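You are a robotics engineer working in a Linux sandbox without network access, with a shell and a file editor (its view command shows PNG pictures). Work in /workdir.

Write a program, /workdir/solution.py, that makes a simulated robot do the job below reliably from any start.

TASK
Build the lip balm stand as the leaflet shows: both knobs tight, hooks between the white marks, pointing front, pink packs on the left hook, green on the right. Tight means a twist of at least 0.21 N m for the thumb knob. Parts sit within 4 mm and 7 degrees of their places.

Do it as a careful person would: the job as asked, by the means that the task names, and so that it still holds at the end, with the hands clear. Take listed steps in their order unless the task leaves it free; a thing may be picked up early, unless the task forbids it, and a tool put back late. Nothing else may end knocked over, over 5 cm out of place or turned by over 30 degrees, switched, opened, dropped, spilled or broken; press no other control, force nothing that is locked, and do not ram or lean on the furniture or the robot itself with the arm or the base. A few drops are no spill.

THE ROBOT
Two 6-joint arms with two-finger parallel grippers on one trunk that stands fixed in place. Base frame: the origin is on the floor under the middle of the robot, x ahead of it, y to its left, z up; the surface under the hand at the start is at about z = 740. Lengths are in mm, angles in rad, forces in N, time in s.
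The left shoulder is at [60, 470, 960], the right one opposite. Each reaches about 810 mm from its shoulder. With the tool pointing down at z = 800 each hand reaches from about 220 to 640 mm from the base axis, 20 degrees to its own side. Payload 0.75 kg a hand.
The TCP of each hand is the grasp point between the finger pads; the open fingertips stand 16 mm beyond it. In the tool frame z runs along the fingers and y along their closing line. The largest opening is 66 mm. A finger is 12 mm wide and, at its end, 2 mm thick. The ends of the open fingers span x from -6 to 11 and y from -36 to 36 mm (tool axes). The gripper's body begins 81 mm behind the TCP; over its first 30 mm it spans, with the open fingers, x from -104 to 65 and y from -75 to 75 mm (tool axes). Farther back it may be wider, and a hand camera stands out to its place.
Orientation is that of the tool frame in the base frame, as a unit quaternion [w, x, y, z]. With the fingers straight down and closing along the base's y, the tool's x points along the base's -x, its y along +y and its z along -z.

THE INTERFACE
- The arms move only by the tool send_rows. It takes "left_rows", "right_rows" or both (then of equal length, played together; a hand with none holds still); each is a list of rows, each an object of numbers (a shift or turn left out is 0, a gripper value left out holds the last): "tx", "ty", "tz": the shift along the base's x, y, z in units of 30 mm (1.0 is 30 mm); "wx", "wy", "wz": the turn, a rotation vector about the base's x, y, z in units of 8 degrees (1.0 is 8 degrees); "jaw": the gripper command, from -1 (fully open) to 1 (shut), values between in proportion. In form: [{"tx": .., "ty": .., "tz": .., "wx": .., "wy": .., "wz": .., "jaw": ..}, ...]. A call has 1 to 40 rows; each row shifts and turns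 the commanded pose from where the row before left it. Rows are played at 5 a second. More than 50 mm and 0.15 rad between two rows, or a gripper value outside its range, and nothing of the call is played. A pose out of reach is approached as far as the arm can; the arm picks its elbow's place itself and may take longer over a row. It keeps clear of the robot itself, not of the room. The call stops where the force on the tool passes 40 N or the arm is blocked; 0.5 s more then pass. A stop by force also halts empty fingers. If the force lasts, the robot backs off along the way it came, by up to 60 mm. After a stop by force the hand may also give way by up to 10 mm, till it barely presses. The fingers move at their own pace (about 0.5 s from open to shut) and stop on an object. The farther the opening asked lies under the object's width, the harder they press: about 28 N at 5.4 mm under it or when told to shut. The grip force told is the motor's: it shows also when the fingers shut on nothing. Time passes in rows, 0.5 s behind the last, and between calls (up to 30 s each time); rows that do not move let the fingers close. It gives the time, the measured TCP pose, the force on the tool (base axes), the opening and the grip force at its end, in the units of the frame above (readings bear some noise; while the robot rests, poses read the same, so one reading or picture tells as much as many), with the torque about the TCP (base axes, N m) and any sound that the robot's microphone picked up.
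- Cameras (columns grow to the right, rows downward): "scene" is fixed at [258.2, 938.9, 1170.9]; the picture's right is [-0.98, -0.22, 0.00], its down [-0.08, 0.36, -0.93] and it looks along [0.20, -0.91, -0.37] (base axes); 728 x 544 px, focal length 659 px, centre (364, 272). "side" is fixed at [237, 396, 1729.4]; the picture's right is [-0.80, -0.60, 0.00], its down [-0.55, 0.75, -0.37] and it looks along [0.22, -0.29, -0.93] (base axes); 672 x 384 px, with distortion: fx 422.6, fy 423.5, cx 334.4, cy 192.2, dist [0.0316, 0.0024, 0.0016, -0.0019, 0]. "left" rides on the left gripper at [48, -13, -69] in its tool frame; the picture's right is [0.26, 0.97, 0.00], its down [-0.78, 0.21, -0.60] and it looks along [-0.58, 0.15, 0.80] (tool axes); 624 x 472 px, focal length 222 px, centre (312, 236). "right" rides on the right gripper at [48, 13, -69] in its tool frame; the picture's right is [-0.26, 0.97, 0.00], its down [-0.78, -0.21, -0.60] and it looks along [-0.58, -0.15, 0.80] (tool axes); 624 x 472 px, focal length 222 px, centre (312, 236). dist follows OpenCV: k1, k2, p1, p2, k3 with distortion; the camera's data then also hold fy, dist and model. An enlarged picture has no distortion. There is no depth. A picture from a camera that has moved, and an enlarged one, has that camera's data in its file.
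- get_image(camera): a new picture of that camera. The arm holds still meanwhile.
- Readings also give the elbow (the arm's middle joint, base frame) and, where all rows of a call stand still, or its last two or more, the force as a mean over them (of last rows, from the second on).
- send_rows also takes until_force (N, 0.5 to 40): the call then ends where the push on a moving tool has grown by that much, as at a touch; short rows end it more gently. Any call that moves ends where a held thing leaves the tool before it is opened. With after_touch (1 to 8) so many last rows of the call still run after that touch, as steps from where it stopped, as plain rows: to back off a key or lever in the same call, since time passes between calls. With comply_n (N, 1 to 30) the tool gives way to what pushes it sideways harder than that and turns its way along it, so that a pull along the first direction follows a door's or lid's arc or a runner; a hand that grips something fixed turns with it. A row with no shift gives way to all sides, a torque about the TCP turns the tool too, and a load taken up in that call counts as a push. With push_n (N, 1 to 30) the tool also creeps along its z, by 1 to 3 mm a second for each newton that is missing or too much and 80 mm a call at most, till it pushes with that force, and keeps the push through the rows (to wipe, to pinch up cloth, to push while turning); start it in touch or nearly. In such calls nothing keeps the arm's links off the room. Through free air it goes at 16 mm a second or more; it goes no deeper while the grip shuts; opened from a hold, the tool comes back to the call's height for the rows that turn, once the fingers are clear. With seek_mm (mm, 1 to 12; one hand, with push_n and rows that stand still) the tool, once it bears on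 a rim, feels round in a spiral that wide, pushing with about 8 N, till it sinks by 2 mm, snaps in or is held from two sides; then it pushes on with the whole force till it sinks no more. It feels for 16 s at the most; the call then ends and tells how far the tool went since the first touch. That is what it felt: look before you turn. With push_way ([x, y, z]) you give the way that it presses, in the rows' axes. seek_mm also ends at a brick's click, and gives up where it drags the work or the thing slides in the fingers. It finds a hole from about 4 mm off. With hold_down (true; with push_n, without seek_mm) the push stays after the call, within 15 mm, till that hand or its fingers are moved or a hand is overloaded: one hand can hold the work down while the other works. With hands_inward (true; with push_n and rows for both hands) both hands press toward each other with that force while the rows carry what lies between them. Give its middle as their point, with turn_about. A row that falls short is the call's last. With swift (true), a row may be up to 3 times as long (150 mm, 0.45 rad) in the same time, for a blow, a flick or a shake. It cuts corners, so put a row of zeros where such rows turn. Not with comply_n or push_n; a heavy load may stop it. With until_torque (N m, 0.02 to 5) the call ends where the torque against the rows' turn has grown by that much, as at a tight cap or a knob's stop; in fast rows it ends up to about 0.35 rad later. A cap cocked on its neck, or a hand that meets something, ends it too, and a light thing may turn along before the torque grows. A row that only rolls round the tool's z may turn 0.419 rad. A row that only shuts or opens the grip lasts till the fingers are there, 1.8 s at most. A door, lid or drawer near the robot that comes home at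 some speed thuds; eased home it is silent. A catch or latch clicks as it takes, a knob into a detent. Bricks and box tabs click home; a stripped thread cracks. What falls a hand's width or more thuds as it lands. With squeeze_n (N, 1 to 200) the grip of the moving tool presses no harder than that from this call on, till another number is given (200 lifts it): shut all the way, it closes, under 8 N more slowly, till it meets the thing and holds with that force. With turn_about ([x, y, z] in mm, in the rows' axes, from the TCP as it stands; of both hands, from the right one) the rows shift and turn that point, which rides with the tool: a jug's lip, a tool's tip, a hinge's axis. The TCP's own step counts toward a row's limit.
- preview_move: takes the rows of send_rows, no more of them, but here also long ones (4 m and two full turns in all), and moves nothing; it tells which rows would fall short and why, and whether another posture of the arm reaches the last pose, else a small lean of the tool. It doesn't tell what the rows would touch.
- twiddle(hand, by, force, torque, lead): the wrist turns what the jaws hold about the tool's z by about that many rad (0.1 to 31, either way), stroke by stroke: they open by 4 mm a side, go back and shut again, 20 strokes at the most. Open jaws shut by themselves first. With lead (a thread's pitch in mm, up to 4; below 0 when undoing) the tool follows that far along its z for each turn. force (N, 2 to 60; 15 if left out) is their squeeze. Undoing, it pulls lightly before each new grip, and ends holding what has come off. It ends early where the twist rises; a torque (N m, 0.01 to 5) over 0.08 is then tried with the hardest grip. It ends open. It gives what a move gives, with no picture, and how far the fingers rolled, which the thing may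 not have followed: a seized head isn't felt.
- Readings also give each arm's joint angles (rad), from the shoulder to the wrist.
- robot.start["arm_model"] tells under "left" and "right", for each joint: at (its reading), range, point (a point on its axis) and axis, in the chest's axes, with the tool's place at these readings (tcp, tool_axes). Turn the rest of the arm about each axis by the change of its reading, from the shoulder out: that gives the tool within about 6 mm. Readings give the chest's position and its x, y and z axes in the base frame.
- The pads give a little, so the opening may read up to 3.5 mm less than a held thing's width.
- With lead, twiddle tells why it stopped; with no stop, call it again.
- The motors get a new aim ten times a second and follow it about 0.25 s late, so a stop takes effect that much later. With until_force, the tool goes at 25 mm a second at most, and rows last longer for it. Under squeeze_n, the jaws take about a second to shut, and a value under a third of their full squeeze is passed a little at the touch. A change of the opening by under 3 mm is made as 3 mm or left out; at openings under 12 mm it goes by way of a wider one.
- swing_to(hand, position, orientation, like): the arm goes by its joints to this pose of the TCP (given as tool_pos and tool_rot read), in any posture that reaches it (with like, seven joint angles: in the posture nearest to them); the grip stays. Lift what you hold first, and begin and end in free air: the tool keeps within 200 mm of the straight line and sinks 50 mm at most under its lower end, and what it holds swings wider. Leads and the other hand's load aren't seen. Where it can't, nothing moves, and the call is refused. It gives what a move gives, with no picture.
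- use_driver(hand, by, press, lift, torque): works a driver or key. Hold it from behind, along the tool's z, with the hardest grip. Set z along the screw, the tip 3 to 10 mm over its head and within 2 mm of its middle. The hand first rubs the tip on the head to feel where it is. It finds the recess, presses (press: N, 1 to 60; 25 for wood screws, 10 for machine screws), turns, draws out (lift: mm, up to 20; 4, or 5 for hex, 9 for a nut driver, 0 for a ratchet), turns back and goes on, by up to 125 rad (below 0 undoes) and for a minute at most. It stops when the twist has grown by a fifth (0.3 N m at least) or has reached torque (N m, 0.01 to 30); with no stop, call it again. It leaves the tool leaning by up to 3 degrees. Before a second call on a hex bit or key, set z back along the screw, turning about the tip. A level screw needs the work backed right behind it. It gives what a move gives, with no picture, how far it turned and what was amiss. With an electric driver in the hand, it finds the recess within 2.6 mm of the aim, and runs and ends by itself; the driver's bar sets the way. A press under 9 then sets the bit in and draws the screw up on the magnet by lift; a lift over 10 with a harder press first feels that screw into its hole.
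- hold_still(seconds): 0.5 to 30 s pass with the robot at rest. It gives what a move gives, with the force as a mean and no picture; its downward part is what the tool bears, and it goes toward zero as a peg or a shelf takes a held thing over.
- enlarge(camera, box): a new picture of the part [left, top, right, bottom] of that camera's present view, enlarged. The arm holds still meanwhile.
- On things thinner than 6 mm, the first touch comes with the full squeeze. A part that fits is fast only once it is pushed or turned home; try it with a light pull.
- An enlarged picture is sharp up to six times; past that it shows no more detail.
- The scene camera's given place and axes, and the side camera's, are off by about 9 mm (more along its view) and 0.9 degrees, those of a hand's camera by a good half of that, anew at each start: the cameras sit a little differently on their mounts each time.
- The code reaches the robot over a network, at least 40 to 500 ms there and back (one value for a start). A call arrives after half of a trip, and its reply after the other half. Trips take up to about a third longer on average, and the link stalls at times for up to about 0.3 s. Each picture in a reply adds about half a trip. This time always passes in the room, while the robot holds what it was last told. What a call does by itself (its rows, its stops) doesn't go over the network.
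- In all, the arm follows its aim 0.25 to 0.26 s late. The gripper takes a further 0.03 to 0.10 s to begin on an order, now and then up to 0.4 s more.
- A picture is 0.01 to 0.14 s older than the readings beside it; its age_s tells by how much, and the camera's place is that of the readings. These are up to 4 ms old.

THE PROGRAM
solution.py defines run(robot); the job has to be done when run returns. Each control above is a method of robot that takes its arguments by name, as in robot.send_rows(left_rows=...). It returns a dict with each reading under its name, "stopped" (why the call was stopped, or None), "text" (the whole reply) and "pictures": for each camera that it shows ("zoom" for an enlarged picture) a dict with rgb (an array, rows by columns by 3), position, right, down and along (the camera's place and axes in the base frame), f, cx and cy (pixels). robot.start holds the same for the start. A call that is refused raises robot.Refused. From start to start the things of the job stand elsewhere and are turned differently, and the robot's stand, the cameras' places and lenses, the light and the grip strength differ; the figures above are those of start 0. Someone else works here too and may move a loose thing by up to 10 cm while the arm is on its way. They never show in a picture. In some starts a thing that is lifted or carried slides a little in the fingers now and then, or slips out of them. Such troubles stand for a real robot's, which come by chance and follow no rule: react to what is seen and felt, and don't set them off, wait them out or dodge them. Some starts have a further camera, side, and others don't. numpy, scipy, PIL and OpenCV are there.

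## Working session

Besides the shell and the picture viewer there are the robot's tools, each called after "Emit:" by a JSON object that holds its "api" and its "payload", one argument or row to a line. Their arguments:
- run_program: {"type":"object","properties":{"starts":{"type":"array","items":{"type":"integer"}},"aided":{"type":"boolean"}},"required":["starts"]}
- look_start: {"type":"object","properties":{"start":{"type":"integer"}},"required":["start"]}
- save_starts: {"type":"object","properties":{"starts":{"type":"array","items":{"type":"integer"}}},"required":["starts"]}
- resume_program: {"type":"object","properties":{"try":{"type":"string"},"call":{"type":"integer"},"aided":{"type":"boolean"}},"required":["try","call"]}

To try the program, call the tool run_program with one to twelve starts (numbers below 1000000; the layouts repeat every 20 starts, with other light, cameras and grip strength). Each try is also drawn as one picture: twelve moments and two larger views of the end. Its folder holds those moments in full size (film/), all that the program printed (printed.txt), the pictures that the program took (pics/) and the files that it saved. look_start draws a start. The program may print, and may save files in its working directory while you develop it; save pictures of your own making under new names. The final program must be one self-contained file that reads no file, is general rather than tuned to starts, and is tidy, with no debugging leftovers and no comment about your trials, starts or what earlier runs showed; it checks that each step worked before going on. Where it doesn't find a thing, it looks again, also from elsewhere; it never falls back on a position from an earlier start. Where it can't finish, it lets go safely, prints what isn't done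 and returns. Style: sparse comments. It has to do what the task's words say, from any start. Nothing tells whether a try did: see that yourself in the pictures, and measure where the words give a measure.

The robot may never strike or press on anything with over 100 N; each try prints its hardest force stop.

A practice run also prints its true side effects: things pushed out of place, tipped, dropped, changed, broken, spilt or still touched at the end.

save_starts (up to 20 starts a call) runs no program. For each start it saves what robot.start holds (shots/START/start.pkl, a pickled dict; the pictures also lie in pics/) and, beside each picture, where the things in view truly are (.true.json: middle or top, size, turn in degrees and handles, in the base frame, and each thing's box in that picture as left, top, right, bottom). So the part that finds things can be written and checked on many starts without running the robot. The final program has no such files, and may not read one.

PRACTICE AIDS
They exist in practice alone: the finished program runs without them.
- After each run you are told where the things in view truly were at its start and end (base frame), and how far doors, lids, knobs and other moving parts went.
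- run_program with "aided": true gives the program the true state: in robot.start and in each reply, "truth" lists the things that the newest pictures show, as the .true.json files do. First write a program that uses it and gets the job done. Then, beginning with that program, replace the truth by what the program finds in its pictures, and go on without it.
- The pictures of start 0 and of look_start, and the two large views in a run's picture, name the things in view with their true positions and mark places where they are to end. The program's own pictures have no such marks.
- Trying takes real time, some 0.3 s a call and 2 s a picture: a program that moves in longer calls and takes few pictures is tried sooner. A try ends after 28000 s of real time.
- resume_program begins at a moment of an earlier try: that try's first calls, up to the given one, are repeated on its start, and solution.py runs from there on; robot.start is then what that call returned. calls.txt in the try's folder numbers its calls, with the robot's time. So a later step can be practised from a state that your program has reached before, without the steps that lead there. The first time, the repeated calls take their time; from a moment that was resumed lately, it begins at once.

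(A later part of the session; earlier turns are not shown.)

```bash
cd /workdir && cat src/f_world.py
```

```text
from e_arm import *

# ---------------------------------------------------------------- the world and looking at it

BACK, LIFT = shift(0, 0, -45), shift(0, 0, 45)
LYING = np.array([1, 1, 0.05, 0.0004, 0.0004, 0.015])
IN_HAND = np.array([1.5, 0.5, 2.5, 0.025, 0.05, 0.025])
SLIP = np.array([2.5, 0.2, 2.5, 0.008, 0.08, 0.008])
TRUNK, LOADED = (shift(0, 0, TABLE), np.array([170, 800, 90])), np.array([75, 150, 120])
UNSEEN = [(shift(0, 0, TABLE), np.array([900, 900, 145])), (shift(800, 0, TABLE), np.array([190, 900, 330])),
          (shift(500, 850, TABLE), np.array([300, 230, 230]))]


def outline(*bodies):
    return np.concatenate([apply(body.pose, body.shape.corners) for body in bodies])


def around(point, size):
    return point + size * CUBE


def tolerance(across, up, tilt, turn):
    return [across, across, up, tilt * DEG, tilt * DEG, turn * DEG]


class World:
    """The arms, the things that have been located and those that are lost."""

    def __init__(self, robot):
        self.robot, self.belief, self.things = robot, Belief(), []
        self.arms = [Arm(self, hand) for hand in HANDS]
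        self.scene = Camera(self.belief, robot.start, "scene")
        self.cameras = [self.scene] + [arm.camera for arm in self.arms]
        self.fingers = [Body(self.belief, kind) for kind in ("fingera", "fingerb")]
        self.lost = [Body(self.belief, kind) for kind in NAMES for _ in range(1 + (kind in ("knob", "post", "hook", *PACKS)))]
        self.stocked, self.surprises, self.random = False, 0, np.random.default_rng(0)

    def call(self, name, **arguments):
        try:
            reply = getattr(self.robot, name)(**arguments)
        except self.robot.Refused as refusal:
            for arm in self.arms:
                arm.resume()
            raise Trouble(str(refusal))
        if "left_joint angles" in reply:
            for arm in self.arms:
                arm.read(reply)
        return reply

    def other(self, arm):
        return self.arms[arm is self.arms[0]]

    def nearest(self, point):
        """The empty hand that is best placed to look at this point."""
        return min(self.arms, key=lambda arm: norm(arm.chain.shoulder - point) + 1e4 * bool(arm.load))

    def all(self, *kinds):
        return [body for body in self.things if body.kind in kinds]

    def members(self, body):
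        """The body and all that it carries."""
        return [body] + [member for thing in self.things if thing.parent is body for member in self.members(thing)]

    def admit(self, body):
        self.lost.remove(body)
        self.things.append(body)

    def forget(self, body):
        """The foot and the block only ever slide, and take along what they carry."""
        for member in [body] if body.kind in ("foot", "block") else self.members(body):
            self.things.remove(member)
            self.lost.append(member)

    # ---- keeping clear

    def room(self):
        """What is to be kept clear of besides the parts: the leaning leaflets, the things beyond the rack and the shirts."""
        if len(self.all(*LARGE)) < 3:
            return [TRUNK, *UNSEEN]
        rack = self.all("rack")[0].pose[:3, 3]
        leaflets = shift(rack[0] + 172, rack[1], TABLE) @ spin(30 * DEG * Y) @ shift(100, 0, 150)
        return [TRUNK, (leaflets, np.array([100, 560, 170])), (shift(rack + 280 * Y), np.array([300, 220, 220])),
                (shift(450, -680, TABLE), np.array([300, 250, 80]))] + [(self.all("block")[0].pose, LOADED)] * (not self.stocked)

    def blocks(self, skip=(), room=True):
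        out = self.room() if room else []
        for body in self.things:
            if body not in skip and body.parent not in self.arms:
                M = body.pose
                out += [(M @ pose, half) for pose, half in body.shape.blocks]
        return out

    def load_balls(self, arm):
        return moved_balls(arm.load.seat, arm.load.shape.balls) if arm.load else np.zeros((0, 4))

    def clearance(self, arm, width, skip=(), alone=False, load=True):
        """A function that tells how much room the arm has in postures Q."""
        blocks, other = self.blocks(skip), self.other(arm)
        hand = np.r_[arm.hand_balls(width), self.load_balls(arm)[:None if load else 0]]
        far = hand[(hand[:, 2] > -140) & ((np.arange(len(hand)) % 3 == 0) | (hand[:, 3] > 9))]
        others = np.r_[moved_balls(other.pose, other.hand_balls(other.width)), other.limb_balls(other.q)]
        if other.load and other.load not in skip:
            others = np.r_[others, moved_balls(other.pose, self.load_balls(other))]

        def room(Q):
            M, limb = arm.pose_at(Q), arm.limb_balls(Q)
            balls = np.concatenate([moved_balls(M, hand), limb[:, :-2]], 1)
            least = np.minimum(block_gap(balls, blocks), ball_gap(moved_balls(M, far), limb[:, 1:]) + 30)
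            return least if alone else np.minimum(least, ball_gap(balls, others) - 4)
        return room

    def travel(self, arm, goal, width=None):
        """Takes the arm to a posture by a free way; the other arm makes room if it has to."""
        for attempt in range(4):
            room = self.clearance(arm, max(arm.width, width or 0))
            alone = self.clearance(arm, max(arm.width, width or 0), alone=True)(goal[None])[0]
            way = room(goal[None])[0] >= min(alone, 12) - 1 or attempt
            way = route(arm, arm.q, goal, room, 28 if attempt < 2 else 14) if way else None
            if way is None:
                self.park(self.other(arm))
                continue
            if arm.load:
                arm.load.loosen(SLIP)
            if not arm.drive(arm.paced(way, room), width):
                raise Trouble("the %s arm was stopped on its way" % arm.hand)
            arm.learn()
            return
        raise Trouble("no free way for the %s arm" % arm.hand)

    def make_room(self, arm, path):
        """Sends the other arm away if it stands near this path."""
        other = self.other(arm)
        if ball_gap(arm.balls(path, arm.width), other.balls(other.q, other.width)).min() < 10:
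            self.park(other)

    def park(self, arm, loaded=False):
        """Takes a hand up and aside; one that holds a part stays, unless told otherwise."""
        rest = arm.solve(facing(-Z, Y, [270, -arm.side * 350, 1090]))
        if arm.load and not loaded or np.abs(arm.q - rest).max() < 0.15:
            return
        for margin in (28, 8, 8):
            room = self.clearance(arm, arm.width)
            way = route(arm, arm.q, rest, room, margin)
            if way is not None and arm.drive(arm.paced(way, room)):
                return
            self.shy(arm)
        raise Trouble("the %s arm can't withdraw" % arm.hand)

    def shy(self, arm):
        """Makes the short move that gains the most room."""
        ends = np.clip(arm.q + self.random.normal(0, 0.1, (200, 6)), arm.chain.low, arm.chain.high)
        ways = np.linspace(arm.q, ends, 9, axis=1)[:, 1:]
        room = self.clearance(arm, arm.width)(ways.reshape(-1, 6)).reshape(len(ways), -1)
        arm.drive(ways[np.argmax(np.minimum(room, 25).sum(1) + 20 * room.min(1))])

    def retreat(self, arm):
        """Draws the open hand back along its fingers, as far as the arm reaches."""
        path = np.r_[[arm.q], arm.solve(np.array(between(arm.pose, arm.pose @ BACK, 7)))]
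        reached = max([k for k in range(2, len(path) + 1) if arm.chain.follows(path[:k])], default=1)
        if reached > 1:
            self.make_room(arm, path[1:reached])
            arm.drive(path[1:reached])
        if reached < 5:
            self.shy(arm)

    # ---- looking

    def cover(self, body, x):
        out = [solid for arm in self.arms for solid in arm.solids(x)]
        for thing in self.things:
            if thing is not body:
                out += carried(thing.shape.solids, thing.state(x)[0] if thing.parent else nudge(thing.local, x[thing.part]))
        return out

    def snap(self, camera, points, margin=15.0):
        box, lens = camera.lens.framing(points, margin)
        if lens.f > 1.1 * camera.lens.f:
            return Picture(self.call("enlarge", camera=camera.name, box=[int(v) for v in box])["pictures"]["zoom"], camera)
        return Picture(self.call("get_image", camera=camera.name)["pictures"][camera.name], camera)

    def fit(self, picture, body):
        """Matches the body in the picture; gives a vote, from -1 to 1, on its being there."""
        match, held = Match(self.belief, [(picture, body)], self.cover).run(), body.parent in self.arms
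        if match.count < 14:
            return 0
        surprise = match.quality < 0.5 and not (held and picture.camera.parent is body.parent)
        self.surprises += surprise
        # A long thing that has slid along itself still fits fairly well.
        for times, enough in ((2.5, 0.8 if held and body.kind in ("post", "bar") else 0.56), (6, 0.5)):
            if match.quality < enough:
                kept = self.belief.P.copy()
                body.loosen(np.minimum(times * (SLIP if held else body.sigmas), np.repeat([15, 0.25], 3)))
                picture.camera.distrust(0.4 * surprise)
                wide = Match(self.belief, [(picture, body)], self.cover).run()
                better = wide.quality > max(0.56, match.quality + 0.08) and wide.count >= 0.6 * match.count and wide.telling()
                if better and (match.quality < 0.48 or wide.apart(match.x) > 1.2):
                    match = wide
                else:
                    self.belief.P = kept
        if match.quality < 0.48:
            return -min(1, match.count / 100)
        if not match.telling():
            return 0
        match.accept()
        return min(1, match.count / 100)

    def gauge_fingers(self, arm):
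        """Finds where the hand's camera sits from the fingers that it sees."""
        for width in (36, 64):
            arm.grip(width)
            picture = self.snap(arm.camera, apply(arm.pose, [[0, -width / 2, 10], [0, width / 2, 10], [0, 0, -15]]), 22)
            for finger, side in zip(self.fingers, (-1, 1)):
                finger.place(arm, shift(0, side * arm.width / 2, 0), [0.2, 0.4, 0.2, 0.001, 0.001, 0.001])
            match = Match(self.belief, [(picture, finger) for finger in self.fingers], lambda body, x: []).run()
            if match.quality > 0.5:
                match.accept()

    def doubt(self, a, b, point, tolerances):
        """The derivative by the state of how a lies against b at point, in units of the tolerances."""
        (A, Ja), (B, Jb) = a.state(self.belief.x), b.state(self.belief.x)
        J = (lever(point - A[:3, 3]) @ Ja - lever(point - B[:3, 3]) @ Jb) / np.array(tolerances)[:, None]
        return J

    def promise(self, lens, bodies, J):
        """The doubt that a picture through this lens would leave."""
        match = Match(self.belief, [(lens, body) for body in bodies], self.cover)
        information = np.eye(len(match.z))
        for m in match.sample(match.z):
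            if len(m.edge) >= 14:
                information += (m.across.T * (0.6 * m.credit / m.sigma ** 2)) @ m.across
        gain = J @ match.basis
        return np.trace(J @ self.belief.P @ J.T - gain @ (np.eye(len(match.z)) - np.linalg.inv(information)) @ gain.T)

    def viewpoints(self, arm, points, tried, count=14, steep=(0.05, 1.2)):
        """Free postures from which the arm's camera sees most of these points."""
        n, centre = 1500, points.mean(0)
        azimuth, rise = self.random.uniform(0, 2 * np.pi, n), self.random.uniform(*steep, n)
        ways = np.c_[np.cos(azimuth) * np.cos(rise), np.sin(azimuth) * np.cos(rise), np.sin(rise)]
        near = max(170, 1.5 * norm(points - centre).max())
        distance = self.random.uniform(near, near + 230, n)
        eyes = centre + ways * distance[:, None]
        down = unit(np.cross(ways, self.random.normal(size=(n, 3))))
        C = np.tile(np.eye(4), (n, 1, 1))
        C[:, :3] = np.stack([np.cross(down, -ways), down, -ways, eyes], -1)
        Q = arm.solve(C @ spin(-0.4 * X) @ inverse(arm.camera.seat))
        fresh = np.min([1 - ways @ unit(eye - centre) for eye in tried] + [np.ones(n)], 0) > 0.04
        order = np.flatnonzero((arm.chain.slack(Q) > 0.12) & fresh)[:160]
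        other = self.other(arm)
        if len(order):
            order = order[self.clearance(arm, arm.width)(Q[order]) > 25]
        if len(order):
            swept = other.balls(np.array([other.q, *other.ahead]), other.width)[:, ::2].reshape(-1, 4)
            order = order[ball_gap(arm.balls(Q[order], arm.width)[:, ::2], swept) > 25]
        solids = other.solids(self.belief.x) + [s for b in self.all("rack") for s in carried(b.shape.solids, b.pose)]
        fingers, cost, chosen = carried(arm.finger_solids(), inverse(arm.camera.seat)), [], []
        for k in order:
            seen = apply(spin(0.4 * X) @ inverse(C[k]), points)
            unseen = hidden(points, eyes[k], solids) | hidden(seen, 0 * Z, fingers) | ~arm.camera.lens.inside(seen)
            cost.append(1.5 * unseen.mean() + distance[k] / 900 + np.abs(Q[k] - arm.q).max() / 12)
        for k in order[np.argsort(cost)]:
            if len(chosen) < count and all(ways[k] @ ways[j] < 0.96 for j in chosen):
                chosen.append(k)
        return Q[chosen]

    def best_view(self, arm, bodies, points, J, tried, **options):
        now, scores = arm.q, []
        candidates = self.viewpoints(arm, points, tried, **options)
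        for arm.q in candidates:
            left = self.promise(arm.camera.lens.framing(points, 15)[1], bodies, J)
            scores.append(np.log(left) + 0.08 * np.abs(arm.q - now).max())
        arm.q = now
        return candidates[np.argmin(scores)] if scores else None

    def survey(self, a, b, points, tolerances, watcher, moves=3, also=()):
        """Looks, and moves the watcher to look again, till it is known how a lies against b."""
        bodies = [body for body in (*also, b, a) if body not in self.arms]
        cameras, tried, votes = list(self.cameras), [], {body: [] for body in bodies}

        def against(body):
            return -sum(vote for vote in votes[body] if vote < 0)

        def there(body):
            return 2 * sum(vote for vote in votes[body] if vote > 0) > max(0, against(body) - 0.5)

        for move in range(moves + 1):
            J = self.doubt(a, b, points.mean(0), tolerances)
            while cameras:
                now = np.trace(J @ self.belief.P @ J.T)
                left = [self.promise(camera.lens.framing(points, 15)[1], bodies, J) for camera in cameras]
                if there(a) and (now < 1 or min(left) > 0.93 * now):
                    break
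                camera = cameras.pop(int(np.argmin(left)))
                picture = self.snap(camera, points)
                for body in bodies:
                    votes[body].append(self.fit(picture, body))
                tried.append(camera.pose[:3, 3])
            known = there(a) and np.trace(J @ self.belief.P @ J.T) < 1
            if move == moves or not watcher or known or against(a) > 3.5:
                break
            goal = self.best_view(watcher, bodies, points, J, tried)
            if goal is None:
                break
            self.travel(watcher, goal)
            cameras = [watcher.camera]
        if b in votes and not there(b) and against(b) > 1.5:
            raise Missing(b)
        if not there(a):
            raise Missing(a)
```

```bash
cd /workdir && cat src/i_job.py
```

```text
from h_find import *

# ---------------------------------------------------------------- handling the parts

CREEP = 2.9
MOST_PULL = GIVE * [7, 9, 7, 2, 2, 0.5]


class Hands:
    """The skills. Each raises Trouble if it doesn't come off."""

    def __init__(self, world):
        self.world, self.planner = world, Planner(world)

    def opening(self, arm, part, tool, width):
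        """The widest useful opening that the neighbours leave room for."""
        blocks, spares = self.world.blocks([part]), np.array([16, 13, 10, 8, 6])
        rooms = np.array([block_gap(moved_balls(tool, arm.finger_balls(width + spare)), blocks) for spare in spares])
        return width + spares[np.argmax(rooms >= np.minimum(rooms[-1], spares / 2) - 0.5)]

    def grasp(self, arm, part, grip):
        world = self.world
        giver = part.parent if part.parent in world.arms else None
        world.travel(arm, arm.solve(part.pose @ grip.entry @ BACK), self.opening(arm, part, part.pose @ grip.entry, grip.span))
        for back in (-18, -4):
            near = around(apply(part.pose @ grip.entry, PAD), 18)
            points = near if back > -10 and part.kind in ("post", "bar") else np.r_[near, outline(part)]
            if not part.parent:
                part.loosen(LYING)
            world.survey(part, arm, points, tolerance(1.2, 1.2, 2.5, 2.5), None if giver else world.other(arm), 1)
            if not self.planner.allows(arm, part.pose @ grip.entry, grip.span, part):
                raise Trouble("the %s has shifted" % NAMES[part.kind])
            if not arm.line(part.pose @ grip.entry @ shift(0, 0, back), 6):
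                raise Trouble("something is in the way to the " + NAMES[part.kind])
            arm.settle(part.pose @ grip.entry @ shift(0, 0, back))
        for _ in range(2):
            arm.settle(part.pose @ grip.entry, rounds=2)
            off = gap(np.eye(4), inverse(arm.pose @ shift(PAD)) @ part.pose @ grip.entry @ shift(PAD)) * [1, 0, 1, 0, 1, 0]
            if norm(off[:3]) < 2.8:
                arm.grip(0, squeeze_n=10 if grip.width == BLISTER else 200)
                break
        if grip.span > grip.width and grip.width + 1 < arm.width < grip.span + 2:
            self.draw_out(arm, part)
            raise Trouble("the %s had to be drawn into the open first" % NAMES[part.kind])
        if not max(0.22 * grip.width, grip.width - 4.5) < arm.width < grip.width + 1.9:
            self.planner.shun(part.kind, grip)
            raise Trouble("the %s wasn't caught" % NAMES[part.kind])
        if part.parent in world.all("block"):
            part.parent.loosen(3 * LYING)
        askew = 1 + (grip.span > grip.width)
        part.place(arm, nudge(shift(PAD), off) @ inverse(grip.pose @ shift(PAD)), askew * IN_HAND, apply(grip.pose, PAD))
        arm.load, arm.hold = part, grip
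        if giver:
            self.release(giver)

    def draw_out(self, arm, post):
        """Slides a post that has stayed askew between the fingers toward the side that the hand leans to."""
        way, start = unit(np.cross(post.pose[:3, 2], Z)), arm.pose
        moves = np.array([shift(-np.sign(way @ start[:3, 2]) * way * far + 2 * Z) for far in range(15, 51, 5)])
        blocks = [(ALOFT @ pose, half) for pose, half in self.world.blocks([post])]
        balls = np.r_[moved_balls(post.pose, post.shape.balls), moved_balls(start, arm.hand_balls(arm.width + 11))]
        move = moves[np.argmax(np.minimum(block_gap(moved_balls(ALOFT @ moves, balls), blocks), 15) + np.arange(len(moves)) / 10)]
        arm.line(move @ start, 4)
        post.place(None, shift(gap(start, arm.pose)[:3] * [1, 1, 0]) @ post.pose, FLAT, apply(inverse(post.pose) @ start, PAD))
        self.release(arm)
        self.world.survey(post, arm, outline(post), tolerance(1.5, 1.5, 2, 2), self.world.other(arm), 1)

    def release(self, arm):
        arm.load = None
        arm.grip(arm.width + 11)
        self.world.retreat(arm)

    def lift(self, part, astride):
        """Raises the part just taken. A hook that sits astride binds unless it is pulled at its saddle and rocked."""
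        arm, start, pose = part.parent, part.parent.pose, part.pose
        rows = np.arange(1, 9)
        rocks = np.c_[1.5 * np.sin(rows * np.pi / 4) - 1, 0 * rows, 1.5 * np.sin(rows * np.pi / 2)] * DEG @ pose[:3, :3].T

        def rise():
            return arm.pose[2, 3] - start[2, 3]

        for _ in range(8):
            if astride and rise() < 21:
                tools = [shift(0, 0, rise() + row) @ spin(rock, apply(pose, -8 * Z)) @ start for row, rock in zip(rows, rocks)]
                arm.drive(arm.solve(np.array(tools)), force=6 * Z, point=part.seat[:3, 3])
        if not astride or rise() >= 21:
            arm.line(LIFT @ start, 6)
        if rise() < 32:
            arm.line(start, 3)
            part.place(None, pose, FALLEN)
            self.release(arm)
            raise Missing(part, "sticks")

    def check_hold(self, part):
        part.loosen(SLIP / 2)
        self.world.survey(part, part.parent, outline(part), tolerance(1.5, 1.5, 2.5, 2.5), self.world.other(part.parent), 1)

    def find_in_hand(self, part):
        """Looks for a held part that has slid or swung far in the fingers."""
        world, arm, seat = self.world, part.parent, part.seat
        for swing in np.array([0, 25, -25, 50, -50, 80, -80]) * DEG:
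            part.place(arm, spin(swing * Y, PAD) @ seat, 2.5 * SLIP, apply(inverse(seat), PAD))
            try:
                world.survey(part, arm, outline(part), tolerance(1.5, 1.5, 2.5, 2.5), world.other(arm), 1 + (swing == 0))
                return True
            except Missing:
                part.place(arm, seat, SLIP, apply(inverse(seat), PAD))
        return False

    def lay_down(self, part):
        """Puts the held part on the table, where it has to be found anew."""
        arm, pose = part.parent, self.planner.berth(part)
        if pose is not None:
            self.world.travel(arm, arm.solve(LIFT @ pose @ inverse(part.seat)))
            arm.line(pose @ inverse(part.seat), 4, until_force=15)
            part.place(None, part.pose, FALLEN)
            self.release(arm)
            self.world.forget(part)

    def fetch(self, part, ways):
        """Gets the part into a hand and to the start of one of the ways; gives that way's number."""
        world, planner = self.world, self.planner
        for _ in range(7):
            plan = planner.plan(part, ways)
            if plan is None:
                raise Trouble("no way to handle the " + NAMES[part.kind])
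            arm, taker = plan.arm, world.other(plan.arm)
            if arm.load is not part:
                astride = part.kind == "hook" and bool(part.parent)
                self.grasp(arm, part, plan.grip)
                self.lift(part, astride)
                self.check_hold(part)
            elif not plan.second:
                world.travel(arm, arm.solve(ways[plan.way][0] @ inverse(part.seat)))
                return plan.way
            else:
                world.travel(arm, arm.solve(plan.meeting @ plan.grip.pose))
                self.check_hold(part)
                if norm(gap(inverse(plan.grip.pose), part.seat)[3:]) < 8 * DEG:
                    self.grasp(taker, part, plan.second)
                    self.check_hold(part)
        self.lay_down(part)
        raise Trouble("no good grip on the " + NAMES[part.kind])

    def align(self, part, target, seat, point, points, tolerances, also=()):
        """Brings the held part to a pose in the target's frame, checked by sight."""
        world, arm = self.world, part.parent
        for look in range(3):
            world.survey(part, target, points, tolerances, world.other(arm), 1 if look else 3, also)
            miss = gap(part.pose @ shift(point), target.pose @ seat @ shift(point))
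            if norm(miss[:3]) < 2.5 and norm(miss[3:]) < 1.2 * DEG and look:
                return
            tool = target.pose @ seat @ inverse(part.seat)
            if not self.planner.allows(arm, tool, arm.width, part):
                raise Trouble("the %s has shifted in the fingers" % NAMES[part.kind])
            arm.settle(tool, apply(part.seat, point))

    def offset(self, part, target, seat):
        return apply(inverse(target.pose @ seat), part.pose[:3, 3])

    def sink(self, part, target, seat, rim, stir):
        """Lowers the held part past a rim that lies this high over its seat; where it catches, it stirs and comes anew."""
        arm, aim = part.parent, np.zeros(3)

        def tool(offset):
            return target.pose @ seat @ shift(offset) @ inverse(part.seat)

        for peck in range(3):
            if peck:
                arm.line(tool(aim + (rim + 4) * Z), 3)
                arm.settle(tool(aim + (rim + 4) * Z), part.seat[:3, 3], 0.7, 2)
            arm.line(tool(aim + (rim - 6) * Z), 2)
            landed = self.offset(part, target, seat)
            if landed[2] > rim - 3.5:
                ring = [tool(aim + point + (rim - 3) * Z) for point in circle(1.5 * stir, 8)] + [tool(aim + (rim - 6) * Z)]
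                arm.drive(arm.solve(np.array(ring)), force=-4 * Z, point=part.seat[:3, 3])
            if self.offset(part, target, seat)[2] < rim - 3.5:
                return arm.line(tool(-2 * Z), 3)
            aim = (aim - 0.6 * landed + self.world.random.normal(0, 0.4 * stir, 3)) * [1, 1, 0]
        return False

    def insert(self, part, target, seat, rim, point, points, tolerances, also=(), stir=1.1):
        """Lowers the held part to its seat and sees that it has got there."""
        world, arm = self.world, part.parent
        for _ in range(6):
            self.align(part, target, shift(0, 0, rim + 5) @ seat, point, points, tolerances, also)
            sunk = self.sink(part, target, seat, rim, stir)
            self.steady()
            part.loosen(SLIP / 2)
            if sunk:
                world.survey(part, target, np.r_[points, outline(part)], tolerance(1.2, 1, 3, 5), world.other(arm), 2, also)
                miss = self.offset(part, target, seat)
                if miss[2] < 3 and norm(miss[:2]) < 6:
                    return
            arm.line(shift(0, 0, max(3, rim + 6 - self.offset(part, target, seat)[2])) @ arm.pose, 3)
        raise Trouble("the %s doesn't go into its place" % NAMES[part.kind])

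    def leave(self, part, place, rise=0.0):
        """Lets go of a part that now rests at its place."""
        arm, place.part = part.parent, part
        part.place(place.on.part, shift(0, 0, rise) @ place.seat, place.fit.sigmas, place.fit.pivot)
        self.release(arm)
        self.steady()

    def steady(self):
        """The stand's top has some play and its foot slides, so they may lie elsewhere after a touch."""
        for foot in self.world.all("foot"):
            foot.loosen(LYING / 4)
            for body in self.world.all("post", "bar"):
                if body.parent is foot:
                    body.loosen([0, 0, 0, 0.008, 0.008, 0.005] if body.kind == "post" else [1.5, 1.5, 0.1, 0.008, 0.002, 0.008])

    def set_post(self, post, place, seat):
        world, foot = self.world, place.on.part
        mouth = apply(foot.pose @ seat, 36 * Z)
        world.survey(post, foot, np.r_[outline(post), around(mouth, 20)], tolerance(1.5, 1.5, 0.7, 2), world.other(post.parent))
        self.insert(post, foot, seat, 36, 0 * Z, around(mouth + 8 * Z, 24), tolerance(0.6, 1, 1, 1.5))
        self.leave(post, place)

    def set_bar(self, bar, place, seat):
        world, foot, posts = self.world, place.on.part, self.world.all("post")
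        studs = np.concatenate([around(apply(post.pose, 224 * Z), 25) for post in posts])
        world.survey(bar, foot, np.r_[studs, outline(bar)], tolerance(1, 1.5, 1, 1), world.other(bar.parent), 3, posts)
        self.insert(bar, foot, seat, 33, 0 * Z, studs, tolerance(0.6, 1, 1, 0.4), posts)
        self.leave(bar, place)

    def set_knob(self, knob, place, seat):
        post = place.on.part
        top = around(apply(post.pose, 224 * Z), 28)
        self.insert(knob, post, shift(0, 0, 7.9) @ seat, 6, 0 * Z, top, tolerance(0.5, 1, 2, 1e3), self.world.all("bar"))
        self.leave(knob, place, 7.9)

    def thread_left(self, knob, post, watcher):
        """How far the knob has yet to turn before it meets the bar."""
        world, points = self.world, around(knob.pose[:3, 3] + 5 * Z, 28)
        knob.loosen([0, 0, 0.5, 0, 0, 0])
        self.steady()
        world.survey(knob, post, points, tolerance(1, 0.25, 3, 1e3), watcher, 2, world.all("bar"))
        return (knob.seat[2, 3] - BAR_Z + FLOOR_Z) / LEAD

    def tighten(self, knob, post):
        """Runs the knob down in long strokes, then in short ones; True once it has stood up to the twist more than once."""
        world = self.world
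        arm, grips = self.planner.stroke(knob, knob.pose)
        if arm is None:
            raise Trouble("no way to turn the knob")
        stride, swift = (3, dict(swift=True)) if grips[0][2, 2] < -0.99 else (1, {})
        arm.ahead = arm.solve(knob.pose @ grips[::3])
        world.travel(arm, arm.solve(knob.pose @ grips[0] @ BACK), 43)
        world.survey(knob, arm, around(knob.pose[:3, 3], 40), tolerance(1, 1, 1e3, 1e3), world.other(arm), 1, [post])
        arm.line(knob.pose @ grips[0], 6)
        left, firm, crept, unseen, stalled = self.thread_left(knob, post, world.other(arm)), 0, 0, 0, 0
        while firm < 3 and crept < 12:
            arm.settle(knob.pose @ grips[0])
            path = arm.solve(knob.pose @ grips)
            world.make_room(arm, path)
            arm.grip(0, squeeze_n=200)
            if not 26 < arm.width < 34:
                raise Trouble("the knob wasn't caught")
            if left > CREEP:
                path = path[:int((left - CREEP + 0.8) / STROKE_STEP) + 1]
                arm.drive(path[::-stride][::-1], force=-3 * Z, **swift)
            else:
                path, twist = path[:7], 0
                for q in np.linspace(path[0], path[-1], 12)[1:]:
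                    if twist < 0.42:
                        arm.drive([q])
                        twist = max(twist, arm.twist)
                firm += 1.5 if twist >= 0.42 else twist > -0.3 * grips[0][2, 2]
            done = np.argmin(np.abs(path - arm.q).max(1))
            arm.drive([arm.q])
            arm.grip(43)
            arm.drive(path[:done + 1:stride][::-1], **swift)
            arm.learn()
            turned = done * STROKE_STEP
            crept, unseen = crept + max(turned, 0.5) * (left <= CREEP), unseen + max(turned, 0.5)
            knob.local, left = shift(0, 0, -LEAD * min(turned, max(left, 0))) @ knob.local, left - turned
            if unseen > 4 or left < 6:
                hoped, left = left, self.thread_left(knob, post, world.other(arm))
                stalled, unseen = (stalled + unseen) * (left > hoped + 0.6 * unseen and left > CREEP), 0
            if stalled > 14:
                raise Trouble("the knob doesn't run down")
        arm.ahead = []
        world.retreat(arm)
        post.parent.loosen(3 * LYING)
        world.survey(post.parent, arm, outline(post.parent), tolerance(2, 2, 2, 1), world.other(arm), 1)
        return firm >= 2 and left < CREEP

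    def set_hook(self, hook, place, seat):
        world, bar = self.world, place.on.part
        world.survey(hook, bar, outline(hook, bar), tolerance(1.5, 1.5, 1, 0.6), world.other(hook.parent))
        saddle = around(apply(bar.pose @ seat, 8 * Z), 30)
        self.insert(hook, bar, shift(0, -0.4, 0) @ seat, 17, -17 * Z, saddle, tolerance(0.5, 1, 1.5, 1), stir=1.5)
        self.slide_hook(hook, place)

    def slide_hook(self, hook, place):
        """Centres the held hook between its marks and lets go."""
        world, bar, arm = self.world, place.on.part, hook.parent
        for _ in range(4):
            hook.loosen(SLIP / 3)
            world.survey(hook, bar, around(hook.pose[:3, 3], 35), tolerance(0.5, 1, 3, 3), world.other(arm), 1)
            miss = gap(place.seat, inverse(bar.pose) @ hook.pose)
            if (np.abs(miss) > [40, 4, 7, 0.25, 0.25, 0.2]).any():
                raise Trouble("the hook doesn't sit on the bar")
            if abs(miss[0]) < 1.2 and miss[2] < 2:
                break
            arm.settle(shift(bar.pose[:3, :3] @ (miss[:3] * [-1, 0, -1] + Z)) @ arm.pose, hook.seat[:3, 3], tolerance=0.7)
            self.steady()
        self.leave(hook, place)

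    def set_pack(self, pack, place, seat):
        world, arm, hook = self.world, pack.parent, place.on.part
        way = [shift(0, -7, 0) @ place.way[1], *place.way[1:]]
        world.survey(pack, hook, outline(pack, hook), tolerance(1.5, 1.5, 1.5, 2), world.other(arm), 3, [hook.parent])
        self.align(pack, hook, way[0], HOLE, around(apply(hook.pose @ way[1], HOLE), 35), tolerance(0.7, 0.7, 2, 2))
        path = arm.solve(hook.pose @ np.array([pose for a, b in zip(way, way[1:]) for pose in between(a, b, 3)]) @ inverse(pack.seat))
        world.make_room(arm, path)
        arm.drive(path)
        self.slide_pack(pack, place, 12)

    def slide_pack(self, pack, place, reach=45):
        """Brings the held pack, which is on the rod, to its depth and lets go."""
        world, arm, hook = self.world, pack.parent, place.on.part
        goal = shift(0, 0, 1.5) @ place.seat
        for look in range(4):
            pack.loosen(SLIP / (3 if look else 1))
            self.steady()
            world.survey(pack, hook, outline(pack, hook), tolerance(0.8, 1, 2, 2), world.other(arm), 1, [hook.parent])
            miss = gap(goal @ shift(HOLE), inverse(hook.pose) @ pack.pose @ shift(HOLE))
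            if (np.abs(miss) > [7, reach, 8, 0.3, 0.4, 0.5]).any():
                raise Trouble("the pack isn't on the rod")
            if (np.abs(miss) < [2, 1.2, 2.5, 0.06, 0.08, 0.045]).all():
                break
            arm.settle(hook.pose @ goal @ inverse(pack.seat), apply(pack.seat, HOLE), tolerance=0.8)
        self.leave(pack, place)

    def drag(self, foot, arm, grip, poses):
        """Draws the foot along by a socket or post that lies loosely between the fingers."""
        world, fork, socket = self.world, grip.pose, apply(grip.pose, PAD)
        world.travel(arm, arm.solve(foot.pose @ fork @ BACK), grip.width + 12)
        world.survey(foot, arm, around(apply(foot.pose, socket), 60), tolerance(2, 2, 3, 3), world.other(arm), 1)
        poses = foot.pose @ inverse(poses[0]) @ poses
        arm.settle(poses[0] @ fork, tolerance=2)
        arm.grip(grip.width)
        path, pull, k = arm.solve(poses @ fork), np.zeros(6), 1
        world.make_room(arm, path)
        # The joints are soft, so the command creeps ahead till the foot comes along.
        for _ in range(4 * len(path)):
            if k < len(path) and arm.drive([path[k] + pull] * 2):
                pull = np.clip(pull + 0.7 * (path[k] - arm.q), -MOST_PULL, MOST_PULL)
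                k += norm(apply(arm.pose, PAD) - apply(poses[k], socket)) < 7
            else:
                break
        here = arm.q
        arm.drive([here + share * (arm.chain.solve(arm.aim) - arm.lead(here)) for share in (0.75, 0.5, 0.25, 0, 0)])
        arm.grip(grip.width + 12)
        reached = poses[np.argmin(norm(apply(poses, socket) - apply(arm.pose_at(here), PAD)))]
        foot.place(None, reached, LYING * [6, 6, 1, 1, 1, 8], socket)
        self.steady()
        world.retreat(arm)
        world.survey(foot, arm, outline(foot), tolerance(2, 2, 2, 1), world.other(arm), 2)
```

```bash
cd /workdir && cat src/g_plan.py
```

```text
from collections import namedtuple
from f_world import *

# ---------------------------------------------------------------- choosing grasps

FOOT_RIM, FOOT_GYRATION = oblong(118, 77) + 8 * Z, 95.0
HANDY, ALOFT = frame(rotation(-90 * DEG * Z), [450, 140, TABLE]), shift(0, 0, 1e3)
KNOB_GRIP, STROKE_STEP, LEAD, BLISTER = 12.5 * Z, 0.135, 1.25 / (2 * np.pi), 24


def resting(kind, *turns):
    """The poses in which a part, turned by these degrees about y and then x, lies on the plane z = 0."""
    shape, out = SHAPES[kind], []
    for about_y, about_x in turns:
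        M = spin(about_x * DEG * X) @ spin(about_y * DEG * Y) @ shift(-shape.middle)
        out.append(shift(0, 0, -apply(M, shape.corners)[:, 2].min()) @ M)
    return out


RESTS = {kind: resting(kind, *turns) for kind, turns in dict(
    rack=[(0, 0)], foot=[(0, 0)], block=[(0, 0)], post=[(0, 90)], bar=[(0, 0), (0, 90)], knob=[(0, 0), (0, 180), (0, 90)],
    hook=[(90, 6), (-90, 6), (0, 8), (180, 0)], pink=[(0, 90), (0, -90)], green=[(0, 90), (0, -90)]).items()}


Grip = namedtuple("Grip", "pose width entry span cost loose")
Grip.__doc__ = """The tool's pose in a part's frame and the opening, while it holds and as it comes; a price, and a further
one for mounting the part with it."""


def grips(points, closing, approach, pitches, width, cost, loose=0.0):
    out = []
    for point, pitch, flip in itertools.product(points, pitches, (1, -1)):
        pose = facing(rotation(closing * pitch * DEG) @ approach, flip * closing, point) @ shift(-PAD)
        out.append(Grip(pose, width, pose, width, cost(np.array(point), abs(pitch)), loose))
    return out


def post_grips():
    """A post that lies close to something tall is taken askew; it rolls flat against the pads."""
    out, places = [], np.outer([45, 75, 100, 125, 150, 175], Z)
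    for closing, approach in [(X, Y), (X, -Y), (Y, X), (Y, -X)]:
        def price(point, pitch):
            return abs(point[2] - 110) / 60 + pitch / 60
        out += grips(places, closing, approach, range(-60, 61, 15), 16, price)
        for roll in np.array([-24, -14, 14, 24]) * DEG:
            for grip in grips(places[:4] - 12 * abs(roll) * approach, closing, approach, range(-45, 46, 15), 16, price):
                out.append(grip._replace(entry=spin(roll * Z) @ grip.pose, span=round(16 + 12 * abs(roll)), cost=grip.cost + 6 * abs(roll)))
    return out


def all_grips(kind):
    ring = range(-165, 181, 15)
    if kind == "post":
        return post_grips()
    if kind == "bar":
        points = [(x, 0, 10) for x in (-60, -30, 0, 30, 60)]
        return (grips(points, Y, -Z, ring, 6, lambda p, a: abs(p[0]) / 25 + a / 120)
                + grips(points, Z, Y, ring, 20, lambda p, a: abs(p[0]) / 25 + 1.5))
    if kind == "knob":
        round_ = sum((grips([KNOB_GRIP], rotation(Z * a * DEG) @ X, -Z, ring, 30, lambda p, a: a / 40) for a in range(0, 180, 15)), [])
        return [grip._replace(pose=grip.pose @ shift(PAD * X), entry=grip.pose @ shift(PAD * X)) for grip in round_]
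    if kind == "hook":
        out = grips(list(itertools.product((-9, -5, 0, 5, 9), [0], (1, -2, -5))), Y, -Z, range(-105, 106, 15), 12,
                    lambda p, a: abs(p[0]) / 15 + (p[2] + 5) / 8)
        for depth, roll in itertools.product((24, 45, 68), range(-90, 90, 15)):
            out += grips([rod_point(depth)], rotation(Y * roll * DEG) @ X, Y, ring, 4, lambda p, a: 0.6 + depth / 60 + abs(roll) / 90,
                         3 if depth < 30 else np.inf)
        return out
    points = [(s * x, 0, z) for s in (-1, 1) for x, z in ((16, 104), (16, 87), (20, 55), (20, 28))] + [(0, 0, 7), (0, 0, 86)]
    out = grips(points, Y, -Z, ring, 2, lambda p, a: 0.6 * (p[2] < 80))
    for side in (-1, 1):
        out += grips([(0, side * 8, z) for z in (35, 55)], X, -side * Y, range(-45, 46, 15), BLISTER, lambda p, a: 6 + a / 60, 4)
    return out


def stacked(grips):
    return Grip(*(np.array(values) for values in zip(*grips)))


def pick(grips, k):
    return Grip(*(values[k] for values in grips))


def fitting_grips(arm, kind):
    """The grips at which only the pads meet the part."""
    grips = stacked(all_grips(kind))
    blocks, good = [(ALOFT @ pose, half) for pose, half in SHAPES[kind].blocks], np.zeros(len(grips.pose), bool)
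    for width in set(grips.width):
        k = grips.width == width
        good[k] = block_gap(moved_balls(ALOFT @ grips.pose[k], arm.hand_balls(width + 6)), blocks) > 1.4
    return pick(grips, good)


Plan = namedtuple("Plan", "cost arm grip way meeting second", defaults=(None, None, None))
ROOMY, TIGHT, DEAR = 0.8, -1.5, 20


class Planner:
    def __init__(self, world):
        self.world = world
        self.grips = {kind: fitting_grips(world.arms[0], kind) for kind in ("post", "bar", "knob", "hook", *PACKS)}

    def shun(self, kind, grip):
        """Makes a grip that has failed dearer, and those like it."""
        grips = self.grips[kind]
        grips.cost[np.abs((grips.entry - grip.entry) * [1, 1, 1, 0.01]).max((1, 2)) < 0.3] += 1.5

    def price(self, arm, tools, widths, skip, spare=6.0, least=ROOMY):
        """What it costs the arm to go along each row of tool poses; infinite where it has less than the least room."""
        Q = arm.solve(tools)
        slack = arm.chain.slack(Q).min(1) + 0.085 * (least < 0)
        smooth = np.abs(np.diff(Q, axis=1)).max((1, 2)) < 0.9
        cost, blocks = np.full(len(tools), np.inf), self.world.blocks(skip)
        body = self.world.clearance(arm, None, skip, alone=True, load=False)
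        for width in set(widths):
            k = np.flatnonzero((slack > 0.05) & smooth & (widths == width))
            if len(k):
                fingers = block_gap(moved_balls(tools[k], arm.finger_balls(width + spare)), blocks).min(1)
                k, fingers = k[fingers > least], fingers[fingers > least]
            if len(k):
                room = body(Q[k].reshape(-1, 6)).reshape(len(k), -1).min(1)
                cost[k] = 8 / (room - min(least, 0) + 3) + 1.5 / (fingers - min(least, 0) + 0.5) + 0.12 / slack[k]
                cost[k[room <= least]] = np.inf
        return cost

    def allows(self, arm, tool, width, part):
        """Whether a pose that sight has corrected is still about possible."""
        return np.isfinite(self.price(arm, np.array([[tool, tool]]), np.array([width]), self.world.members(part), 0, -4)[0])

    def taking(self, arm, part, grips, least=ROOMY):
        at = part.pose @ grips.entry
        return self.price(arm, np.stack([at @ BACK, at @ shift(0, 0, -20), at, LIFT @ at], 1), grips.span, [part], least=least)

    def putting(self, arm, part, ways, grips, least=ROOMY):
        """For each grip the price of the best of the ways, and that way's number."""
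        costs = []
        for way in ways:
            tools = np.array(way) @ grips.pose[:, None]
            costs.append(self.price(arm, np.concatenate([tools, tools[:, -1:] @ BACK], 1), grips.width, [part], least=least))
        return np.min(costs, 0) + grips.loose, np.argmin(costs, 0)

    def meeting(self, giver, taker, part, given, taken):
        """Where the part can pass from one hand to the other with these grips: a price and the part's pose."""
        world, n = self.world, 1500
        H = np.tile(np.eye(4), (n, 1, 1))
        H[:, :3, :3] = Rotation.from_quat(world.random.normal(size=(n, 4))).as_matrix()
        H[:, :3, 3] = world.random.uniform([270, -230, 880], [480, 230, 1130], (n, 3)) - H[:, :3, :3] @ part.shape.middle
        Q = [arm.solve(np.stack([H @ grip.pose @ BACK, H @ grip.pose], 1)) for arm, grip in ((giver, given), (taker, taken))]
        slack = np.minimum(giver.chain.slack(Q[0]), taker.chain.slack(Q[1])).min(1)
        slack[np.abs(np.diff(np.concatenate(Q, 2), axis=1)).max((1, 2)) > 0.6] = 0
        k = np.argsort(-slack)[:50]
        k = k[slack[k] > 0.12]
        if not len(k):
            return np.inf, None
        a, b = Q[0][k, 1], Q[1][k, 1]
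        rooms = [world.clearance(arm, 30, [part], alone=True, load=False)(q) for arm, q in ((giver, a), (taker, b))]
        rooms += [block_gap(moved_balls(H[k], part.shape.balls), world.blocks([part])),
                  ball_gap(giver.limb_balls(a), taker.limb_balls(b)),
                  ball_gap(moved_balls(H[k], part.shape.balls), np.concatenate([giver.limb_balls(a), taker.limb_balls(b)], 1))]
        room = np.min(rooms, 0)
        cost = np.where(room > 20, 20 / np.maximum(room, 1) + 0.15 / slack[k], np.inf)
        return cost.min(), H[k[cost.argmin()]]

    def passing(self, giver, part, given, first, second):
        """The cheapest change of hands, from the grips given at the prices first to any grip at the prices second."""
        taker, grips, pairs, plans = self.world.other(giver), self.grips[part.kind], [], []
        second = np.where(grips.span == grips.width, second, np.inf)
        options = [[k for k in np.argsort(cost)[:150] if np.isfinite(cost[k])] for cost in (first, second)]
        if not all(options):
            return None
        theirs = np.array([np.concatenate([moved_balls(grips.pose[j] @ shift(0, 0, back), taker.hand_balls(grips.width[j] + 14))
                                           for back in (0, -25)]) for j in options[1]])
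        for i in options[0]:
            room = ball_gap(theirs, moved_balls(given.pose[i], giver.hand_balls(given.width[i] + 10)))
            opposed = grips.pose[options[1], :3, 2] @ given.pose[i, :3, 2]
            pairs += [(first[i] + second[j] + 25 / r + max(0, o), i, j) for j, r, o in zip(options[1], room, opposed) if r > 6]
        for cost, i, j in sorted(pairs)[:40]:
            if len(plans) < 4:
                extra, pose = self.meeting(giver, taker, part, pick(given, i), pick(grips, j))
                plans += [Plan(cost + extra + 2.5, giver, pick(given, i), None, pose, pick(grips, j))] * bool(np.isfinite(extra))
        return min(plans, key=lambda plan: plan.cost, default=None)

    def held(self, part):
        pose, width = inverse(part.seat), max(part.parent.width, 0)
        return stacked([Grip(pose, width, pose, width, 0.0, part.parent.hold.loose)])

    def plan(self, part, ways, least=ROOMY):
        """How to get the part into a hand that can take it along one of the ways, at a squeeze if need be; else None."""
        world, grips, plans = self.world, self.grips[part.kind], []
        puts = {arm: self.putting(arm, part, ways, grips, least)[0] + grips.cost for arm in world.arms}
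        if part.parent in world.arms:
            given = self.held(part)
            (cost,), (way,) = self.putting(part.parent, part, ways, given, least)
            plans.append(Plan(cost, part.parent, pick(given, 0), way))
            takes = {part.parent: np.zeros(1)}
        else:
            given, takes = grips, {arm: self.taking(arm, part, grips, least) for arm in world.arms}
            for arm in world.arms:
                k = np.argmin(takes[arm] + puts[arm])
                plans.append(Plan((takes[arm] + puts[arm])[k], arm, pick(grips, k)))
        for arm in takes:
            first, second = takes[arm] + given.cost * 0.7, puts[world.other(arm)]
            if first.min() + second.min() + 3.5 < min(plan.cost for plan in plans):
                plans += filter(None, [self.passing(arm, part, given, first, second)])
        for arm in takes:
            # The other hand can hold the part while this one changes its grip.
            if np.isfinite(puts[arm]).any() and not np.isfinite([plan.cost for plan in plans]).any():
                second = grips.cost + 8 + world.random.uniform(0, 2, len(grips.cost))
                plans += filter(None, [self.passing(arm, part, given, takes[arm] + given.cost * 0.7, second)])
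        best = min(plans, key=lambda plan: plan.cost)
        if np.isfinite(best.cost):
            return best._replace(cost=best.cost + DEAR * (least == TIGHT))
        return self.plan(part, ways, TIGHT) if least == ROOMY else None

    def shifting(self, part, goal):
        """The hand and the grip for sliding a mounted part to a pose near by; None if there is none."""
        grips = self.grips[part.kind]
        here, there = part.pose @ grips.pose, goal @ grips.pose
        tools = np.stack([here @ BACK, here @ shift(0, 0, -20), here, there, there @ BACK], 1)
        costs = np.array([self.price(arm, tools, grips.width, [part]) for arm in self.world.arms]) + grips.cost + grips.loose
        hand, k = np.unravel_index(costs.argmin(), costs.shape)
        return Plan(costs[hand, k], self.world.arms[hand], pick(grips, k)) if np.isfinite(costs[hand, k]) else None

    def reaches(self, place, foot):
        """Whether some hand can serve the place with the foot where it is."""
        grips = self.grips[place.kind]
        ways = place.ways(foot.pose)
        if place.kind == "knob" and self.stroke(place.part, foot.pose @ place.nominal)[0] is None:
            return False
        return any((self.putting(arm, None, ways, grips)[0] < 5).sum() >= 3 for arm in self.world.arms)

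    def drag(self, foot):
        """The pull at a socket or post that brings the foot nearest to facing the robot: hand, fork and the foot's poses."""
        world, stand, options = self.world, self.world.members(foot), []
        rim = np.linspace(FOOT_RIM, np.roll(FOOT_RIM, -1, 0), 16).reshape(-1, 3) @ np.eye(3, 4)
        blocks = [(ALOFT @ pose, half) for pose, half in world.blocks(stand)]

        def room(M):
            return block_gap(moved_balls(ALOFT @ M, rim), blocks)

        def awkwardness(M):
            d = gap(M, HANDY)
            return np.hypot(norm(d[:2]) / 100, d[5] / 0.8)

        least, now = min(15, room(foot.pose) - 1), awkwardness(foot.pose)
        for side, way in itertools.product((-1, 1), unit(circle(1, 16))):
            pin, poses = np.array([side * SOCKET_X, STAND_Y, 32]), [foot.pose]
            pin[2] += 30 * any(post.seat[0, 3] * side > 0 for post in stand if post.kind == "post")
            turn = np.cross(pin, way) * Z / FOOT_GYRATION ** 2
            step = nudge(np.eye(4), np.r_[way, turn] * 10 / norm(way + np.cross(turn, pin)))
            while len(poses) < 11 and room(poses[-1] @ step) > least:
                poses.append(poses[-1] @ step)
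                if len(poses) in (5, 7, 9, 11) and awkwardness(poses[-1]) < now - 0.1:
                    options.append((awkwardness(poses[-1]), pin, way, np.array(poses)))
        for _, pin, way, poses in sorted(options, key=lambda option: option[0]):
            forks = stacked(grips([pin], way, -Z, range(-80, 81, 10), 30 if pin[2] > 48 else 40, lambda p, a: 0))
            along = np.concatenate([poses[::2] @ forks.pose[:, None], (poses[-1] @ forks.pose @ BACK)[:, None]], 1)
            costs = [self.price(arm, np.stack([along[:, 0] @ BACK, along[:, 0]], 1), forks.width, [], 12)
                     + self.price(arm, along, forks.width, stand, 25) + 9 * bool(arm.load) for arm in world.arms]
            hand, k = np.unravel_index(np.argmin(costs), np.shape(costs))
            if costs[hand][k] < 3.5:
                return world.arms[hand], pick(forks, k), poses
        return None

    def berth(self, part):
        """A pose on a free spot of the table, lying if possible, where the hand can let go of the part."""
        world, arm, random, n = self.world, part.parent, self.world.random, 1600
        rests = [rest @ spin(k * np.pi / 2 * Z * (part.kind == "post")) for rest in RESTS[part.kind] for k in range(4)]
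        tilts = random.normal(size=(n, 3)) * np.resize([0, 0, 0.2, 0.6], (n, 1))
        poses = np.array([spin(random.uniform(0, 2 * np.pi) * Z) @ spin(tilt) @ rests[random.integers(len(rests))] for tilt in tilts])
        x, balls = world.all("rack")[0].pose[0, 3], moved_balls(poses, part.shape.balls)
        poses[:, :3, 3] += random.uniform([x - 130, -420, TABLE], [x + 100, 300, TABLE], (n, 3))
        poses[:, 2, 3] -= (balls[..., 2] - balls[..., 3]).min(1)
        room = block_gap(moved_balls(ALOFT @ poses, part.shape.balls), [(ALOFT @ M, half) for M, half in world.blocks([part])])
        tools = poses @ inverse(part.seat)
        costs = self.price(arm, np.stack([LIFT @ tools, tools, tools @ BACK], 1), np.full(n, arm.width), [part])
        costs += np.where(room > 8, 90 / np.maximum(room, 1), np.inf) + 0.3 * apply(poses, part.shape.middle)[:, 2]
        return poses[costs.argmin()] if np.isfinite(costs.min()) else None

    def stroke(self, knob, pose):
        """The hand and its poses, in the frame of the knob at pose, for the best clockwise stroke."""
        best = 0, None, None
        for arm, pitch in ((a, p) for p in sorted(range(-70, 71, 10), key=abs) for a in self.world.arms):
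            grip = facing(rotation(X * pitch * DEG) @ -Z, X, KNOB_GRIP) @ shift(-PAD * [0.4, 0, 1])
            grips = np.array([spin(-Z * STROKE_STEP * k) @ grip for k in range(100)])
            tools, run = pose @ grips, 0
            ways = np.stack([tools @ shift(0, 0, -25), tools], 1)
            free = self.price(arm, ways, np.full(100, 31), [knob], 12) < 3.2
            smooth = np.r_[False, np.abs(np.diff(arm.solve(tools), axis=0)).max(1) < 0.33]
            for k in range(100):
                run = free[k] * (run * smooth[k] + 1)
                score = run / (1 + abs(pitch) / 40)
                if run >= 5 and score > best[0]:
                    best = score, arm, grips[k + 1 - run:k + 1]
            if best[0] > 35:
                break
        return best[1:]


# ---------------------------------------------------------------- where the parts go

Fit = namedtuple("Fit", "pivot sigmas stray limits")
Fit.__doc__ = "How a part sits: about which of its points, how exactly as a rule and after a mishap, and how far off it may be."
HUNG = Fit(HOLE, [1.5, 2, 0.7, 0.05, 0.03, 0.06], [0, 8, 0, 0.03, 0.03, 0.1], [3.5, 2.8, 3, 10 * DEG, 6 * DEG, 5.5 * DEG])
FITS = dict(post=Fit(20 * Z, [0.3, 0.3, 1, 0.012, 0.012, 0.02], [0, 0, 5, 0, 0, 0], [3, 3, 3.5, 0.07, 0.07, 0.2]),
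            bar=Fit(0 * Z, [2, 2, 1, 0.01, 0.01, 0.012], [0, 0, 6, 0, 0.05, 0], [8, 8, 3.5, 0.1, 0.04, 0.1]),
            knob=Fit(0 * Z, [0.3, 0.3, 1.5, 0.01, 0.01, 0.001], [0, 0, 3, 0, 0, 0], None),
            hook=Fit(0 * Z, [1.5, 0.2, 1.5, 0.03, 0.01, 0.01], [6, 0, 1, 0, 0, 0], [2.6, 3, 3, 0.1, 0.1, 0.1]),
            pink=HUNG, green=HUNG)


class Place:
    """A part's seat in the frame of the place that carries it, and the way in; turns counts its like-looking turns."""

    def __init__(self, name, kind, on, seat, way, turns=1):
        self.name, self.kind, self.on, self.seat, self.way, self.turns = name, kind, on, seat, np.array(way), turns
        self.under, self.fit = on.nominal if on else np.eye(4), FITS.get(kind)
        self.nominal, self.part, self.done, self.corrections = self.under @ seat, None, False, 0

    def turn(self, k):
        return spin(Z * 2 * np.pi * k / self.turns)

    def ways(self, foot):
        return [foot @ self.under @ self.way @ self.turn(k) for k in range(self.turns)]


def leaflet_steps():
    """The foot's place, and the places of each step. The foot's front is -y, its left -x."""
    def lowered(name, kind, on, point, heights, turns):
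        return Place(name, kind, on, shift(point), [shift(point + h * Z) for h in heights], turns)

    def hung(row, colour, hook, depth):
        way = [shift(rod_point(y) - HOLE) for y in (25 - ROD_TIP[1], -ROD_TIP[1], -ROD_KNEE[1], depth)]
        return Place("%s %s pack" % (row, colour), colour, hook, shift(0, 0, -3.9) @ way[-1], way)

    sides = (("left", -1), ("right", 1))
    foot = Place("foot", "foot", None, np.eye(4), [])
    posts = [lowered(name + " post", "post", foot, [s * SOCKET_X, STAND_Y, FLOOR_Z], (73, 48, 0), 4) for name, s in sides]
    bar = lowered("cross bar", "bar", foot, [0, STAND_Y, SHOULDER_Z], (67, 42, 0), 2)
    knobs = [lowered(name + " knob", "knob", post, [0, 0, BAR_Z - FLOOR_Z], (47, 22, 8), 5) for (name, _), post in zip(sides, posts)]
    hooks = [lowered(name + " hook", "hook", bar, [s * HOOK_X, 0, 20], (48, 23, 0), 1) for name, s in sides]
    rows = [[hung(row, colour, hook, depth) for colour, hook in zip(PACKS, hooks)] for row, depth in (("rear", 28), ("front", 58))]
    return foot, [posts, [bar], knobs, hooks] + rows
```

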